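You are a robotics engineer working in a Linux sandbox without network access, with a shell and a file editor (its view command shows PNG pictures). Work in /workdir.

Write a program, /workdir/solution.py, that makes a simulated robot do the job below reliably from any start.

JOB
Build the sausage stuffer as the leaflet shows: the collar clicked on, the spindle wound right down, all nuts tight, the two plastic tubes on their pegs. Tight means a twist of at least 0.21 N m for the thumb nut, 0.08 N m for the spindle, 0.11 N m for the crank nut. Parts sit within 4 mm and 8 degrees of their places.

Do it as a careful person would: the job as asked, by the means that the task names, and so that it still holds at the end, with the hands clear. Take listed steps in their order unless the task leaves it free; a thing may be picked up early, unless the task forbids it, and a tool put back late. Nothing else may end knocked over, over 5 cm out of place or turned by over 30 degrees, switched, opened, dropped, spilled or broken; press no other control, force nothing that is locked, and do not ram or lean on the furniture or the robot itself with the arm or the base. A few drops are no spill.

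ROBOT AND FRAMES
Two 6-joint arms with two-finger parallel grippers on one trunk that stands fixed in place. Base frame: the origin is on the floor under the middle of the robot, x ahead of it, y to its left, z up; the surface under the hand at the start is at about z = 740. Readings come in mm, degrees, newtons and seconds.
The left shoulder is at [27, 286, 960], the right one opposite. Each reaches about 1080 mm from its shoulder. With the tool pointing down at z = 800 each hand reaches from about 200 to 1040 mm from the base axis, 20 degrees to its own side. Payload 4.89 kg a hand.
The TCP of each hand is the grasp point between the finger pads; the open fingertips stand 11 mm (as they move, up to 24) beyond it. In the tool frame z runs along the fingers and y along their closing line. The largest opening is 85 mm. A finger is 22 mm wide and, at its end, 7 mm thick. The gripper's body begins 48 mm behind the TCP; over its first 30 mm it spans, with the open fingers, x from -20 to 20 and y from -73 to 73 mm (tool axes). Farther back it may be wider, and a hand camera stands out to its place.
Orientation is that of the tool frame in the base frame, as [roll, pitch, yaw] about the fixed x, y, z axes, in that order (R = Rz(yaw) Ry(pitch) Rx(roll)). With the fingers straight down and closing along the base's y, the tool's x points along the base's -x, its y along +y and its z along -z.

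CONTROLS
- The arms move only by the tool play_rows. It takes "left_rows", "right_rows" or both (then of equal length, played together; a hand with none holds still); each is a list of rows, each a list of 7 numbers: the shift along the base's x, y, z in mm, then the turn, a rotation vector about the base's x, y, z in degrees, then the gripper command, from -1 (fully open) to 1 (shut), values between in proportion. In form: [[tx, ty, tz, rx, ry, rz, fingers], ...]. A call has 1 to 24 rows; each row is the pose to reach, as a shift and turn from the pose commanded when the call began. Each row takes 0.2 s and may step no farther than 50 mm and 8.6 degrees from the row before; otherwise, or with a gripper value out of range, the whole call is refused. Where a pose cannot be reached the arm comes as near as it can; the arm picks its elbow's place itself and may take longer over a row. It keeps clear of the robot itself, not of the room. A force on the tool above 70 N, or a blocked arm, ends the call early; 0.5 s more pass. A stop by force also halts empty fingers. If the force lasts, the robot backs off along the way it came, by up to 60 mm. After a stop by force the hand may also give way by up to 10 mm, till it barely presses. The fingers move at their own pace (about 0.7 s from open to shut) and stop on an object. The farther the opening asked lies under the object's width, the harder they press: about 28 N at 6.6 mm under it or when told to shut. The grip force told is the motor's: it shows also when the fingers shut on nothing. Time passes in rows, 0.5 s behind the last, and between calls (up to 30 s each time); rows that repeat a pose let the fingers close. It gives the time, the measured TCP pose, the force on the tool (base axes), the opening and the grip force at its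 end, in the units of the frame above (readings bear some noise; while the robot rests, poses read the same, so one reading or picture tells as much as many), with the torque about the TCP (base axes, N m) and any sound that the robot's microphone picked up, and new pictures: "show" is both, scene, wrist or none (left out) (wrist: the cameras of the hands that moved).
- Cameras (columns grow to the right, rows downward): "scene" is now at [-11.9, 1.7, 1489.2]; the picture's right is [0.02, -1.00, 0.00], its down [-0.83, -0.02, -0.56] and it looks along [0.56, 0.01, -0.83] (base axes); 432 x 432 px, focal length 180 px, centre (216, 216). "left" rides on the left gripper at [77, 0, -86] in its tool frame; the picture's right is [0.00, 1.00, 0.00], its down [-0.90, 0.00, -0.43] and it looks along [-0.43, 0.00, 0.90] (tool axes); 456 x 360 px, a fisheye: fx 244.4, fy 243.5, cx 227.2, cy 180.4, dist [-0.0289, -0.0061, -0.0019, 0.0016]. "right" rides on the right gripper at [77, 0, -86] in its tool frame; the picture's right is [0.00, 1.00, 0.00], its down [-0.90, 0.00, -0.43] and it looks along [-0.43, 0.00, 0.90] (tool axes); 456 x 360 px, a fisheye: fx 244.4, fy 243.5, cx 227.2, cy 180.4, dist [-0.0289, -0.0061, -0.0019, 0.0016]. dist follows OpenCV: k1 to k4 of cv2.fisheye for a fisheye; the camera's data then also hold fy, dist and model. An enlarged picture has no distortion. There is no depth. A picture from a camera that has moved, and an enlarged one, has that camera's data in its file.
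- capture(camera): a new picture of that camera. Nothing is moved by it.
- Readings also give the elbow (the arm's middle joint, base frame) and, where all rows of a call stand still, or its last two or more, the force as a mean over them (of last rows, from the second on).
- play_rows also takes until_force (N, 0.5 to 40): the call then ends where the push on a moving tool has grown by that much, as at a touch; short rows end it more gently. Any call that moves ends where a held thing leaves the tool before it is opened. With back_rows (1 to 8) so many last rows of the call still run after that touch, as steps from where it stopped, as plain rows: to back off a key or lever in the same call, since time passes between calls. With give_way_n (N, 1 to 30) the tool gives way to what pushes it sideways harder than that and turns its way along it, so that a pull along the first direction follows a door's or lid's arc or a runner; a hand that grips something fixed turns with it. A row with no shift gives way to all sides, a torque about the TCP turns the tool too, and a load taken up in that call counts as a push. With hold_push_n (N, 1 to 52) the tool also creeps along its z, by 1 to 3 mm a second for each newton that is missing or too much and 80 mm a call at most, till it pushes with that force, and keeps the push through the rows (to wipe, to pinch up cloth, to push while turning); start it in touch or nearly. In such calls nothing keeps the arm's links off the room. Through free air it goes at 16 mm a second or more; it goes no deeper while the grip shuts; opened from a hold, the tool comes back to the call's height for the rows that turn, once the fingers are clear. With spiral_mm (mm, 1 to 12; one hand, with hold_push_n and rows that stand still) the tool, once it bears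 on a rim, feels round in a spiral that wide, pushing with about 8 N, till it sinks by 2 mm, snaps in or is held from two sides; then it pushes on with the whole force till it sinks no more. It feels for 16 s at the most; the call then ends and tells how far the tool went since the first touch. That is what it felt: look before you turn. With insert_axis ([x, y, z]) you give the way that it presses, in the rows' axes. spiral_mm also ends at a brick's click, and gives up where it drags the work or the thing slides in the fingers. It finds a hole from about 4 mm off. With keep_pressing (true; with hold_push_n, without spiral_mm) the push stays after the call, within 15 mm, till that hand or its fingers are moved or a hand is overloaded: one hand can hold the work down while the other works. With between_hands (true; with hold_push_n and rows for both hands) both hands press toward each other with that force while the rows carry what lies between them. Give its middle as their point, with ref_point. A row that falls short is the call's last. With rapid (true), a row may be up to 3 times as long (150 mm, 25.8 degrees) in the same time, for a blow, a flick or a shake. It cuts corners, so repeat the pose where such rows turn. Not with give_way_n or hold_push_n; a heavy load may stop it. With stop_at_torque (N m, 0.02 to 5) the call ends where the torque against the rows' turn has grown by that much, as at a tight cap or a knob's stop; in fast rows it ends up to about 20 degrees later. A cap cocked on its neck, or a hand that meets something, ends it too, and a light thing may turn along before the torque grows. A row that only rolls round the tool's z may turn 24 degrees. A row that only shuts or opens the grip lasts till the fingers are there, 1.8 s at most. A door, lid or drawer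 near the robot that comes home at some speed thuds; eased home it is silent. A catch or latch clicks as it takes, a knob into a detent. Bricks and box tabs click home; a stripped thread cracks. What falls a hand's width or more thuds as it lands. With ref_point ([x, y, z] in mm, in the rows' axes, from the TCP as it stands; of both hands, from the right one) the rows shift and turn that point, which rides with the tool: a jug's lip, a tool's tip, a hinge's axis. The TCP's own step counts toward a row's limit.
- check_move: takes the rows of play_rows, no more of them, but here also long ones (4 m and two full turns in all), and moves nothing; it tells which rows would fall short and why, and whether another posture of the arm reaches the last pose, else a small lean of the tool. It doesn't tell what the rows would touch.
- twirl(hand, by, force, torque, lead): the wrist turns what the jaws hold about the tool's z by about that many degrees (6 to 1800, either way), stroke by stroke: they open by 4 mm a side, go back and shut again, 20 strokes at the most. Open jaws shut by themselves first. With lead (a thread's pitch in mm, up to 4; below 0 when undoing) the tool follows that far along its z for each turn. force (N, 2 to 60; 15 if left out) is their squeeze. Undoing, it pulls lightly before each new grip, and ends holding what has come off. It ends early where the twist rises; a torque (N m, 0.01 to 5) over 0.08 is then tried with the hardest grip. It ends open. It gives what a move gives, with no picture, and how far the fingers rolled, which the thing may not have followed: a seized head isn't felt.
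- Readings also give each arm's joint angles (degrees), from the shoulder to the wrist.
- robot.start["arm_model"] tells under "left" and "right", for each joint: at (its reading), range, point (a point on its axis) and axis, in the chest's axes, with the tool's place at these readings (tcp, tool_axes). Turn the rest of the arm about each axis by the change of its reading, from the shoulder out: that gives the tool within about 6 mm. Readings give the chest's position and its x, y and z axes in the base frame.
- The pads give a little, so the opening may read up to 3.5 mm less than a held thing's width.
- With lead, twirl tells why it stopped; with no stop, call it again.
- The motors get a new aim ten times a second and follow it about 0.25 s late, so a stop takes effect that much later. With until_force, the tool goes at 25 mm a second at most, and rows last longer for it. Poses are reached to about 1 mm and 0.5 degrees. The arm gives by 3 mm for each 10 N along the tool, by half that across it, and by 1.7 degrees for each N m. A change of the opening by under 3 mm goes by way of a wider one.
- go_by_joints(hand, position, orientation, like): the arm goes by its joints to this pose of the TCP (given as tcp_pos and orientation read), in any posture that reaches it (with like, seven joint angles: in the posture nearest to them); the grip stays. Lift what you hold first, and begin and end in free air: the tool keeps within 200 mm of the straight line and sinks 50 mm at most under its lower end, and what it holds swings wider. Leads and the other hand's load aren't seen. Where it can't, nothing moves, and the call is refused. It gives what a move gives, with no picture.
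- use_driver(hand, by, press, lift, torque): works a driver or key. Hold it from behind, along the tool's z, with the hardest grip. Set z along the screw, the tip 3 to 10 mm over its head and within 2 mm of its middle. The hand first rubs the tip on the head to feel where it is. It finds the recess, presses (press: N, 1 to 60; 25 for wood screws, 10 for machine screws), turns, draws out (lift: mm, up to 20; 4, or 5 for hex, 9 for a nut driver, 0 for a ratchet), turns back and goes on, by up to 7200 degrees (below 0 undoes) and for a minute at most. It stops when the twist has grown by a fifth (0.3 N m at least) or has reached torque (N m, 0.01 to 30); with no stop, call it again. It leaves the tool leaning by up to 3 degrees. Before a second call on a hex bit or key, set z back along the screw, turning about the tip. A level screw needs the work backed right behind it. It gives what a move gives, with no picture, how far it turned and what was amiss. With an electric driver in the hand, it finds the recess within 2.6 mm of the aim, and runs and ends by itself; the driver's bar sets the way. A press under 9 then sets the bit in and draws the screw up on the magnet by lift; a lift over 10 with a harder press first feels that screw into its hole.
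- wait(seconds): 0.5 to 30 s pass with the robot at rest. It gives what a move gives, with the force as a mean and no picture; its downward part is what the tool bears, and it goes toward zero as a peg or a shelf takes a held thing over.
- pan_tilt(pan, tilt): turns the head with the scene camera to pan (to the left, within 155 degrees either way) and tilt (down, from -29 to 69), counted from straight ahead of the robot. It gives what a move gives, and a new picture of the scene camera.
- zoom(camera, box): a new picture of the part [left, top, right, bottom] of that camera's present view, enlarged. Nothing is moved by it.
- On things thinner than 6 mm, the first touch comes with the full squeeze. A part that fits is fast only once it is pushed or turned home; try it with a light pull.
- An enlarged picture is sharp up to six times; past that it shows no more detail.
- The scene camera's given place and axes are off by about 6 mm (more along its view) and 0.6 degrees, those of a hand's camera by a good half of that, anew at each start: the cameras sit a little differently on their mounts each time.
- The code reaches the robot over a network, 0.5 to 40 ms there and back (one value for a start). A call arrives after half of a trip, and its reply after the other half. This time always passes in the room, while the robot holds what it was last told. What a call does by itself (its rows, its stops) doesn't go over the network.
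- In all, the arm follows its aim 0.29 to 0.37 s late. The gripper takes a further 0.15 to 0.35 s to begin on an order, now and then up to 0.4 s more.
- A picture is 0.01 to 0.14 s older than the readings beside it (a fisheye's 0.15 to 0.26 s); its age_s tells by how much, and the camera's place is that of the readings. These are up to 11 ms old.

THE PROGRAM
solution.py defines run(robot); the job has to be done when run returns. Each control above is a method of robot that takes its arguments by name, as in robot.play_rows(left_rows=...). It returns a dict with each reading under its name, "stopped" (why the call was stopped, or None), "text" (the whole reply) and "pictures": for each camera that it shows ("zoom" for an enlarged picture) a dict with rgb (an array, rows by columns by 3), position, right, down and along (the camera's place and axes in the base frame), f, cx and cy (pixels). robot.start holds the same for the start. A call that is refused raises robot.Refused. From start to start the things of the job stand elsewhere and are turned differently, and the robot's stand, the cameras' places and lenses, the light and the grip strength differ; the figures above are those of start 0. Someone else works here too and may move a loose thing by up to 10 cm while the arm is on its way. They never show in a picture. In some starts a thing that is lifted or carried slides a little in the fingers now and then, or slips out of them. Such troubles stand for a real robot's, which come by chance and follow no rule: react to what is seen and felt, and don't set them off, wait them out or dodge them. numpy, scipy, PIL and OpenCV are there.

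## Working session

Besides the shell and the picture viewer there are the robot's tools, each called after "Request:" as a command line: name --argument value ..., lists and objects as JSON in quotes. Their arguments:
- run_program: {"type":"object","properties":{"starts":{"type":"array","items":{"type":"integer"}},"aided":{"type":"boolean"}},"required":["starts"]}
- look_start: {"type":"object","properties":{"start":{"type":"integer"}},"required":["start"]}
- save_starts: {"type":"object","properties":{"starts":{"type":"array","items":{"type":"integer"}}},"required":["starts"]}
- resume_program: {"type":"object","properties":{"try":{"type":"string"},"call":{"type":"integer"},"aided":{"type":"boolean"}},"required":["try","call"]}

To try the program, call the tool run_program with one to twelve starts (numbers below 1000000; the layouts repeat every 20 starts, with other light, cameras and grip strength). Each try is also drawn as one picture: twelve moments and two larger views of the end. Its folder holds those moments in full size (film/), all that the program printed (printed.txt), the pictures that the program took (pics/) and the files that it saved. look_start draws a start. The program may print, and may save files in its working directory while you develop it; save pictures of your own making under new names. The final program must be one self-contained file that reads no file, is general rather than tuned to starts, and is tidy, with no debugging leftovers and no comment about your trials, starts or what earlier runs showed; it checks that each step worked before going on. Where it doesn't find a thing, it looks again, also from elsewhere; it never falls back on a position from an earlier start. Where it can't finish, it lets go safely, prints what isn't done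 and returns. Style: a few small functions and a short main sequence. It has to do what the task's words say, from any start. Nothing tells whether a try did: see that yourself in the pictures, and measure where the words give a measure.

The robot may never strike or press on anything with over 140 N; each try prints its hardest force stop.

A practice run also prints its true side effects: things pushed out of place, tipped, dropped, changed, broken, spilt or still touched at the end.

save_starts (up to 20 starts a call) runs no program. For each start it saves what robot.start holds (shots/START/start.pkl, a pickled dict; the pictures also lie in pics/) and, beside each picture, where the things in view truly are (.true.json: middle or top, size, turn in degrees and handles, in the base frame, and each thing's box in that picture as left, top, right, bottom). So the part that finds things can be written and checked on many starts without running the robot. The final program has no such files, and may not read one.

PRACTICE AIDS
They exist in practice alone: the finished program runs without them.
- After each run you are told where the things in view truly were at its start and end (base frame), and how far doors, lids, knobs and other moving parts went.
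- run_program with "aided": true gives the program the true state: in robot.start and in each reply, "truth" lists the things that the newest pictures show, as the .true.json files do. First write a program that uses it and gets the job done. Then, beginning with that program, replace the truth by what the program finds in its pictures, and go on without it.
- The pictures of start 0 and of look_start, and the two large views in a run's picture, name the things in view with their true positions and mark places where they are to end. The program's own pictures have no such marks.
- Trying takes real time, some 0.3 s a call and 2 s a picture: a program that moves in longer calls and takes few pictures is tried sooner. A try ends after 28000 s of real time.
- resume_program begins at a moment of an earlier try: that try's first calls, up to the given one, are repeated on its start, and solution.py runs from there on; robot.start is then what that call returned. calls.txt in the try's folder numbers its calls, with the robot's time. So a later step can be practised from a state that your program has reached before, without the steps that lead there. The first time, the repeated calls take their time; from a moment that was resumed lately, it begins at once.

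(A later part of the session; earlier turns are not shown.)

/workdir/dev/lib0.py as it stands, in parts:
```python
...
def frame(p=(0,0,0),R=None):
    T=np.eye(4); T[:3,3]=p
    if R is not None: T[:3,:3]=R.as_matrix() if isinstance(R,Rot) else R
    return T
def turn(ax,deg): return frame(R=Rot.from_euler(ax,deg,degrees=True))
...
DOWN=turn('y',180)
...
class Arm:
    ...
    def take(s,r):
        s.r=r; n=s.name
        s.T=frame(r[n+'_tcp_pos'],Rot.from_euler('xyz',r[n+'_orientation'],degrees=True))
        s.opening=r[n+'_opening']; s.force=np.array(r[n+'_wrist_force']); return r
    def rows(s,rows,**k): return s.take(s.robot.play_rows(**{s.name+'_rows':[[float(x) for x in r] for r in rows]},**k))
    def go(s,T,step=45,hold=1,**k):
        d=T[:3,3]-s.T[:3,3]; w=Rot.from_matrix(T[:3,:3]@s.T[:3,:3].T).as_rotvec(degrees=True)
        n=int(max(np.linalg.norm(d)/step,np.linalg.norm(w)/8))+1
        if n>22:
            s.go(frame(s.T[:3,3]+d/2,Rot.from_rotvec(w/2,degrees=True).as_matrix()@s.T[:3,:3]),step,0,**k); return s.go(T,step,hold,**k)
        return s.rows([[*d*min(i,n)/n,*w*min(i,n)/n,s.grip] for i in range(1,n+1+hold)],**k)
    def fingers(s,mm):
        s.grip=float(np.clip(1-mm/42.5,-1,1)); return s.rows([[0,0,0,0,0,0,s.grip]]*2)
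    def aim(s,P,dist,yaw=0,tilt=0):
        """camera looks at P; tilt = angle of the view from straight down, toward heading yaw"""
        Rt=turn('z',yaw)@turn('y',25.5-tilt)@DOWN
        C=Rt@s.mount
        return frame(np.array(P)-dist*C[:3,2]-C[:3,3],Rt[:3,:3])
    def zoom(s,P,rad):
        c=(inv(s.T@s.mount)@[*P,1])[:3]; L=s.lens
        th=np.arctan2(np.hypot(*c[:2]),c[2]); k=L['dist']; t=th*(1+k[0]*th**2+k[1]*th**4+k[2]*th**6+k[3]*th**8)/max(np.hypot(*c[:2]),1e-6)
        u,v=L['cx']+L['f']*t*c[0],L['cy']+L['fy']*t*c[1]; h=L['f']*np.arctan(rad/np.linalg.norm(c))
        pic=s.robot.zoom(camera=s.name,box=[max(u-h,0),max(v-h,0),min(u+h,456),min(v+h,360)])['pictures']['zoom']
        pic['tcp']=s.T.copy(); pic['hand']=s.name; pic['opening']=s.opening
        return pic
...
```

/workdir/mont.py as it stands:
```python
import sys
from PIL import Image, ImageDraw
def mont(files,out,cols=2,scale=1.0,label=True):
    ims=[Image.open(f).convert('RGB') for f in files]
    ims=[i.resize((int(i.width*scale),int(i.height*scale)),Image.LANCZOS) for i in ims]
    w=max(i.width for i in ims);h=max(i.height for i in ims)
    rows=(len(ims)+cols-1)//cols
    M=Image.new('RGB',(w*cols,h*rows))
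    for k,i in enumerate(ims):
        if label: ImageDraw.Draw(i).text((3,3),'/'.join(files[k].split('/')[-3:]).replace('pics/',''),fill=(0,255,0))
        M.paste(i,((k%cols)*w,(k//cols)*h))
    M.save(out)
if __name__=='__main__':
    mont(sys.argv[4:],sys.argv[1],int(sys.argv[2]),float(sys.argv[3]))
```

```bash
cd /workdir; d=$(ls -d runs/*|tail -1); ls $d; cat $d/printed.txt; python3 mont.py v/a.png 4 0.8 $(ls $d/pics/*zoom.png | head -12)
```

```text
calls.txt
film
film.png
pics
printed.txt
solution.py
views.pkl
[[ 3.000e-04 -9.036e-01 -4.283e-01  7.600e+01]
 [ 1.000e+00  1.000e-04  5.000e-04  7.000e-01]
 [-4.000e-04 -4.283e-01  9.036e-01 -8.530e+01]
 [ 0.000e+00  0.000e+00  0.000e+00  1.000e+00]] [[ 8.000e-04 -9.037e-01 -4.281e-01  7.580e+01]
 [ 1.000e+00  4.000e-04  1.000e-03  6.000e-01]
 [-8.000e-04 -4.281e-01  9.037e-01 -8.500e+01]
 [ 0.000e+00  0.000e+00  0.000e+00  1.000e+00]]
left 0 0 [-0.1 -2.5  0.5] [-0.14  0.1   0.09] None [27.4, 33.9, 0.0, 58.3, 69.2, 78.6, 24.9] 2.1 3.8
pics 3.5
left 0 35 [ 0.7  1.8 -0.1] [ 0.03 -0.3  -0.39] None [43.0, 7.3, 0.0, 107.0, 121.6, 96.6, 42.9] 2.3 6.0
pics 3.8
left 70 20 [-1.  -0.7  0.1] [-0.03  0.1   0.3 ] None [36.3, 20.6, 0.0, 81.8, 103.9, 84.6, 106.1] 3.1 8.9
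pics 3.1
left -70 20 [-0.  -0.9 -0.9] [0.18 0.1  0.2 ] None [30.9, 13.1, 0.0, 90.0, 98.6, 93.4, -39.1] 4.8 13.7
pics 3.4
left -130 10 [0.2 0.7 0.2] [ 0.05  0.   -0.19] None [37.4, 18.4, 0.0, 81.9, 100.9, 105.5, -92.5] 2.9 16.4
pics 3.2
left 0 15 [0.6 1.5 0.3] [-0.08  0.2  -0.1 ] None [31.8, 23.0, 0.0, 87.2, 101.0, 84.5, 31.4] 4.3 21.0
pics 3.2
right 0 0 [3.  1.9 0.3] [ 0.04  0.   -0.09] None [23.3, 28.4, 0.0, 66.5, 71.2, 80.2, 21.2] 3.2 27.4
pics 3.1
right 0 35 [-1.1 -0.4 -0.1] [-0.12  0.2  -0.1 ] None [37.7, 1.4, 0.0, 113.4, 122.2, 95.6, 37.3] 1.9 29.6
pics 2.6
right -70 20 [-0.3  0.2  0.6] [ 0.  -0.2  0. ] None [32.4, 15.1, 0.0, 89.1, 105.4, 84.8, 102.5] 2.2 32.5
pics 2.9
right 70 20 [-0.9 -0.1  0.7] [-0.02 -0.2   0.2 ] None [25.9, 8.4, 0.0, 96.0, 100.6, 93.7, -43.8] 3.5 37.2
pics 2.6
right 130 10 [ 0.8 -0.4 -0.5] [0.37 0.2  0.1 ] None [33.2, 13.0, 0.0, 89.2, 104.4, 105.5, -97.1] 2.3 40.0
pics 2.8
right 0 15 [ 0.7 -0.7  0.6] [-0.13  0.1  -0.39] None [27.2, 18.1, 0.0, 94.0, 102.7, 85.1, 26.5] 3.3 44.5
pics 2.6
```

View /workdir/v/a.png

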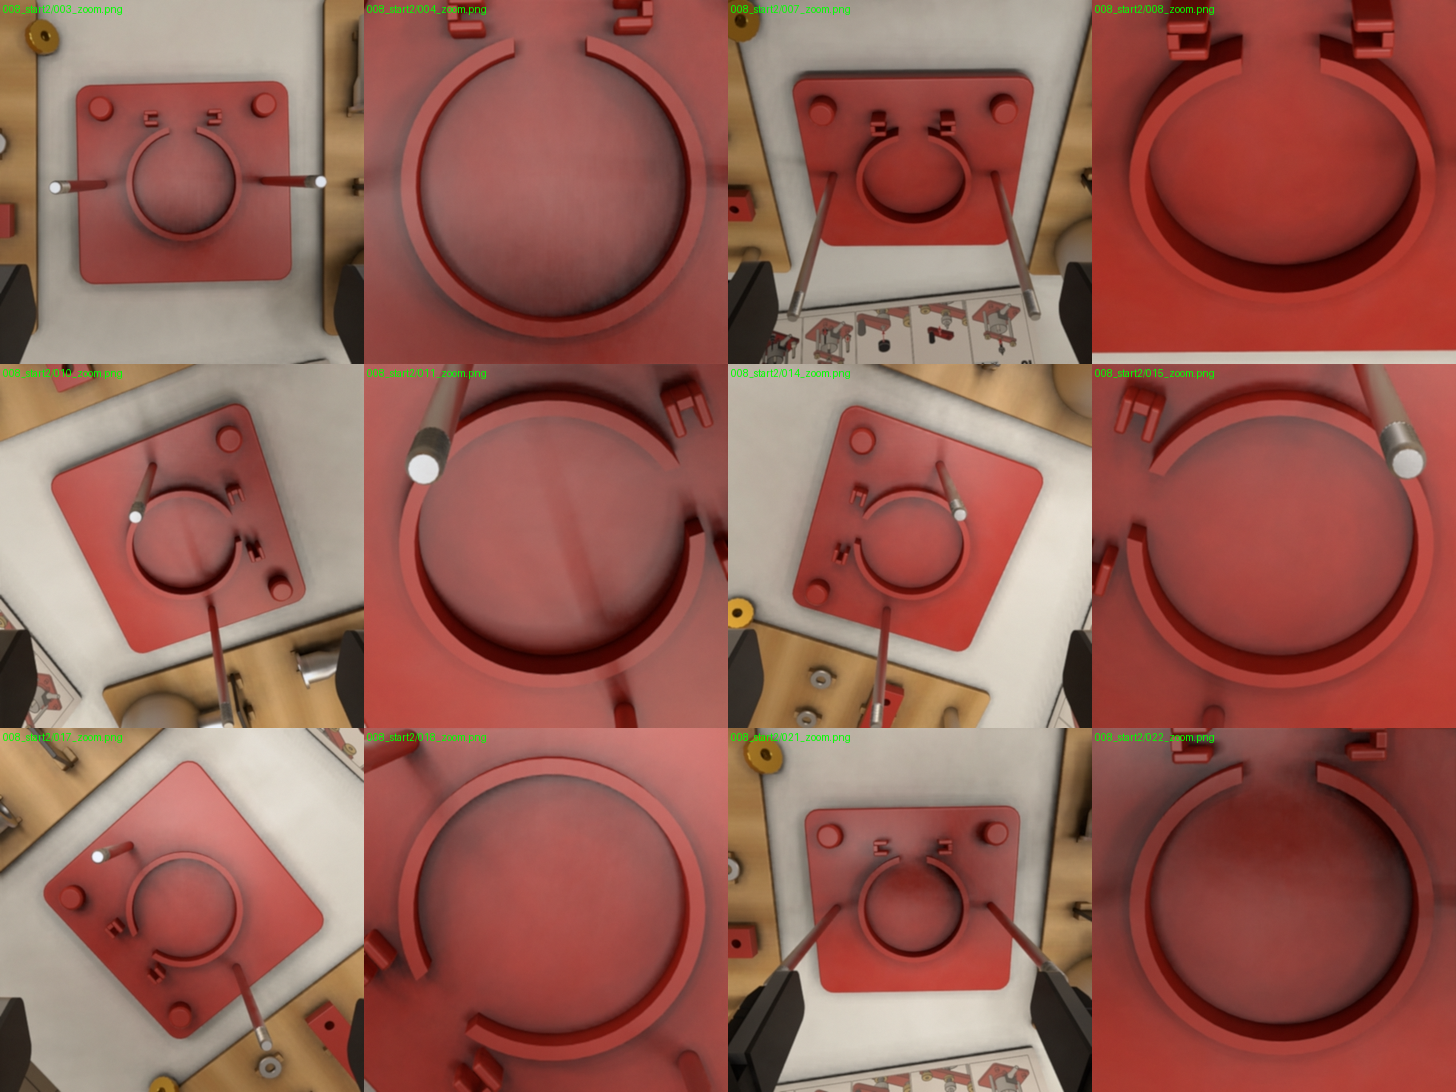

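```bash
cd /workdir; python3 - <<'EOF'
import json,numpy as np
c=json.load(open('runs/006_start2/pics/002_zoom.json'))
for (u,v),z in (((81,328),752),((247,339),757),((319,334),760),((371,237),740)):
    d=np.array(c['along'])+np.array(c['right'])*(u-c['cx'])/c['f']+np.array(c['down'])*(v-c['cy'])/c['f']
    p=np.array(c['position']); print(np.round(p+d*(z-p[2])/d[2]))
EOF
```

```text
[ 372. -162.  752.]
[ 340. -326.  757.]
[ 337. -399.  760.]
[ 459. -512.  740.]
```

```bash
cd /workdir; cat > dev/e2.py <<'EOF'
def run(robot):
    L,R=Arm(robot,'left'),Arm(robot,'right'); out=[]
    tr={t['name']:np.array(t['centre']) for t in robot.start['truth']}
    def shots(A,P,dist,yaw,tilt,items):
        A.go(A.aim(P,dist,yaw,tilt),hold=4)
        for n,Q,rad in items:
            p=A.zoom(Q,rad); p['tag']=n; out.append(p)
    R.go(frame((450,-480,1080))@DOWN)
    g1=[('barrel',tr['stuffer barrel'],80),('fork',tr['locking fork'],48),('steel',tr['steel tube'],55),('collar',tr['stem collar'],42)]
    g2=[('piston',tr['piston'],62),('plate',tr['seal plate'],50),('seal',tr['piston seal'],52)]
    for yaw,tilt in ((0,15),(0,52),(-75,50)):
        shots(L,(490,170,770),360,yaw,tilt,g1+[('lboard',(470,240,750),210)])
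        shots(L,(470,320,770),360,yaw,tilt,g2)
    shots(L,(480,-27,770),380,-40,52,[('base',(440,-27,770),50),('base',(440,40,770),50),('base',(501,48,900),50)])
    L.go(frame((450,430,1100))@DOWN)
    g3=[('spacer',(610,-255,810),75),('bridge',tr['stuffer bridge'],100),('washer',(465,-255,757),42),('white',tr['white tube'],55),('black',tr['black tube'],55)]
    g4=[('crank',tr['crank'],55),('spindle',(459,-512,790),62),('thumb',(340,-326,754),42),('cranknut',(337,-399,754),42)]
    for yaw,tilt in ((0,15),(0,52),(75,50)):
        shots(R,(560,-310,780),380,yaw,tilt,g3+[('rboard',(480,-320,750),220)])
        shots(R,(440,-440,770),350,yaw,tilt,g4)
    C=np.array(robot.start['pictures']['scene']['position']); P=np.array([380,-100,1230.])
    v=(P-C)/np.linalg.norm(P-C); y=np.cross([0,0,1],v); y/=np.linalg.norm(y)
    T=frame(P,np.column_stack([-v,y,np.cross(-v,y)]))
    R.go(T,hold=4); robot.pan_tilt(pan=-14,tilt=30)
    def gz(tag):
        p=robot.zoom(camera='scene',box=[166,160,266,260])['pictures']['zoom']; p['tag']=tag;p['tcp']=R.T.copy();p['opening']=R.opening;p['hand']='scene';out.append(p)
        p=robot.capture(camera='right')['pictures']['right']; p['tag']=tag+'own';p['tcp']=R.T.copy();p['opening']=R.opening;p['hand']='right';out.append(p)
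    for o in (85,55,28,0):
        r=R.fingers(o); R.rows([[0,0,0,0,0,0,R.grip]]*3); print(o,R.grip,r['right_opening'],R.opening); gz('grip')
    R.go(T@turn('z',90),hold=4); gz('gripside')
    for i in range(5):
        T2=frame((450+20*i,-300,1000))@DOWN; R.go(T2,hold=0); a=R.T[:3,3]-T2[:3,3]; R.take(robot.wait(seconds=.5)); b=R.T[:3,3]-T2[:3,3]; R.take(robot.wait(seconds=1)); c=R.T[:3,3]-T2[:3,3]
        R.go(T2,hold=0); d=R.T[:3,3]-T2[:3,3]; print(a.round(1),b.round(1),c.round(1),d.round(1))
    pickle.dump(out,open('views.pkl','wb'))
EOF
cat dev/lib0.py dev/e2.py > solution.py
```

```text
(no output)
```

Request:
run_program --starts '[2]' --aided true

```text
start 2: the program ran to its end; ended at 82 s after 113 calls; force stops 0; side effects: none; picture: runs/009_start2/film.png
truly, at the start (base frame, mm): stuffer base middle [501.0, -27.0, 825.0], turned -89.0 degrees; stuffer barrel middle [584.0, 170.0, 790.0], turned -90.0 degrees; steel tube middle [394.0, 140.0, 766.0], turned -90.0 degrees; locking fork middle [505.0, 160.0, 777.0], turned -90.0 degrees; piston middle [597.0, 320.0, 794.0], turned -90.0 degrees; piston seal middle [323.0, 316.0, 755.0], turned 103.0 degrees; seal plate middle [493.0, 320.0, 765.0], turned -90.0 degrees; stuffer bridge middle [535.0, -270.0, 765.0], turned -90.0 degrees; spacer middle [610.0, -200.0, 810.0], turned -90.0 degrees; washer middle [465.0, -200.0, 757.0], turned -90.0 degrees; white tube middle [582.0, -392.0, 790.0], turned 9.0 degrees; spacer middle [610.0, -255.0, 810.0], turned -90.0 degrees; washer middle [465.0, -255.0, 757.0], turned -90.0 degrees; black tube middle [644.0, -420.0, 790.0], turned -46.0 degrees; crank middle [547.0, -468.0, 765.0], turned -9.0 degrees; stem collar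 middle [483.0, 247.0, 755.0], turned -49.0 degrees
truly, at the end (base frame, mm): stuffer base middle [501.0, -27.0, 825.0], turned -89.0 degrees; stuffer barrel middle [584.0, 170.0, 790.0], turned -90.0 degrees; steel tube middle [394.0, 140.0, 766.0], turned -90.0 degrees; locking fork middle [505.0, 160.0, 777.0], turned -90.0 degrees; piston middle [597.0, 320.0, 794.0], turned -90.0 degrees; piston seal middle [323.0, 316.0, 755.0], turned 103.0 degrees; seal plate middle [493.0, 320.0, 765.0], turned -90.0 degrees; stuffer bridge middle [535.0, -270.0, 765.0], turned -90.0 degrees; spacer middle [610.0, -200.0, 810.0], turned -90.0 degrees; washer middle [465.0, -200.0, 757.0], turned -90.0 degrees; white tube middle [582.0, -392.0, 790.0], turned 9.0 degrees; spacer middle [610.0, -255.0, 810.0], turned -90.0 degrees; washer middle [465.0, -255.0, 757.0], turned -90.0 degrees; black tube middle [644.0, -420.0, 790.0], turned -46.0 degrees; crank middle [547.0, -468.0, 765.0], turned -9.0 degrees; stem collar middle [483.0, 247.0, 755.0], turned -49.0 degrees
85 -1.0 85.1 85.1
55 -0.2941176470588236 55.2 55.2
28 0.3411764705882353 28.4 28.4
0 1.0 0.1 0.1
[-0.4  0.4 -0.6] [-0.4  0.6 -0.5] [-0.4  0.5 -0.5] [ 0.4 -0.8  0.5]
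[0.7 1.  0.2] [0.6 1.  0.3] [0.6 1.  0.3] [-0.4  0.3  0.3]
[0.7 0.4 0. ] [0.7 0.3 0.2] [0.7 0.3 0.2] [-0.5 -0.3 -0.7]
[0.4 0.1 0.7] [0.2 0.  0.6] [0.2 0.  0.6] [-0.4  0.3 -0.4]
[-0.2 -0.5  0.9] [-0.2 -0.5  1. ] [-0.2 -0.5  1. ] [ 0.  -0.6 -0.1]
```

```bash
cd /workdir; cat > dev/show.py <<'EOF'
import pickle,sys,cv2,numpy as np
def grid(ims,cols,out,size=None):
    ims=[cv2.resize(i,(size,size*i.shape[0]//i.shape[1]),interpolation=cv2.INTER_CUBIC) if size else i for i in ims]
    h=max(i.shape[0] for i in ims);w=max(i.shape[1] for i in ims);M=np.zeros((h*((len(ims)+cols-1)//cols),w*cols,3),np.uint8)
    for k,i in enumerate(ims): M[k//cols*h:k//cols*h+i.shape[0],k%cols*w:k%cols*w+i.shape[1]]=i
    cv2.imwrite(out,M[...,::-1])
EOF
python3 - <<'EOF'
import sys;sys.path.insert(0,'dev')
from show import *
V=pickle.load(open('runs/009_start2/views.pkl','rb'))
g=lambda *n:[v['rgb'] for t in n for v in V if v['tag']==t]
grid(g('barrel','fork','steel','collar','piston','plate','seal','base'),6,'v/a.png',300)
grid(g('spacer','bridge','washer','white','black','crank','spindle','thumb','cranknut'),6,'v/b.png',300)
grid(g('grip','gripside','gripown'),5,'v/c.png',360)
EOF
```

```text
(no output)
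```

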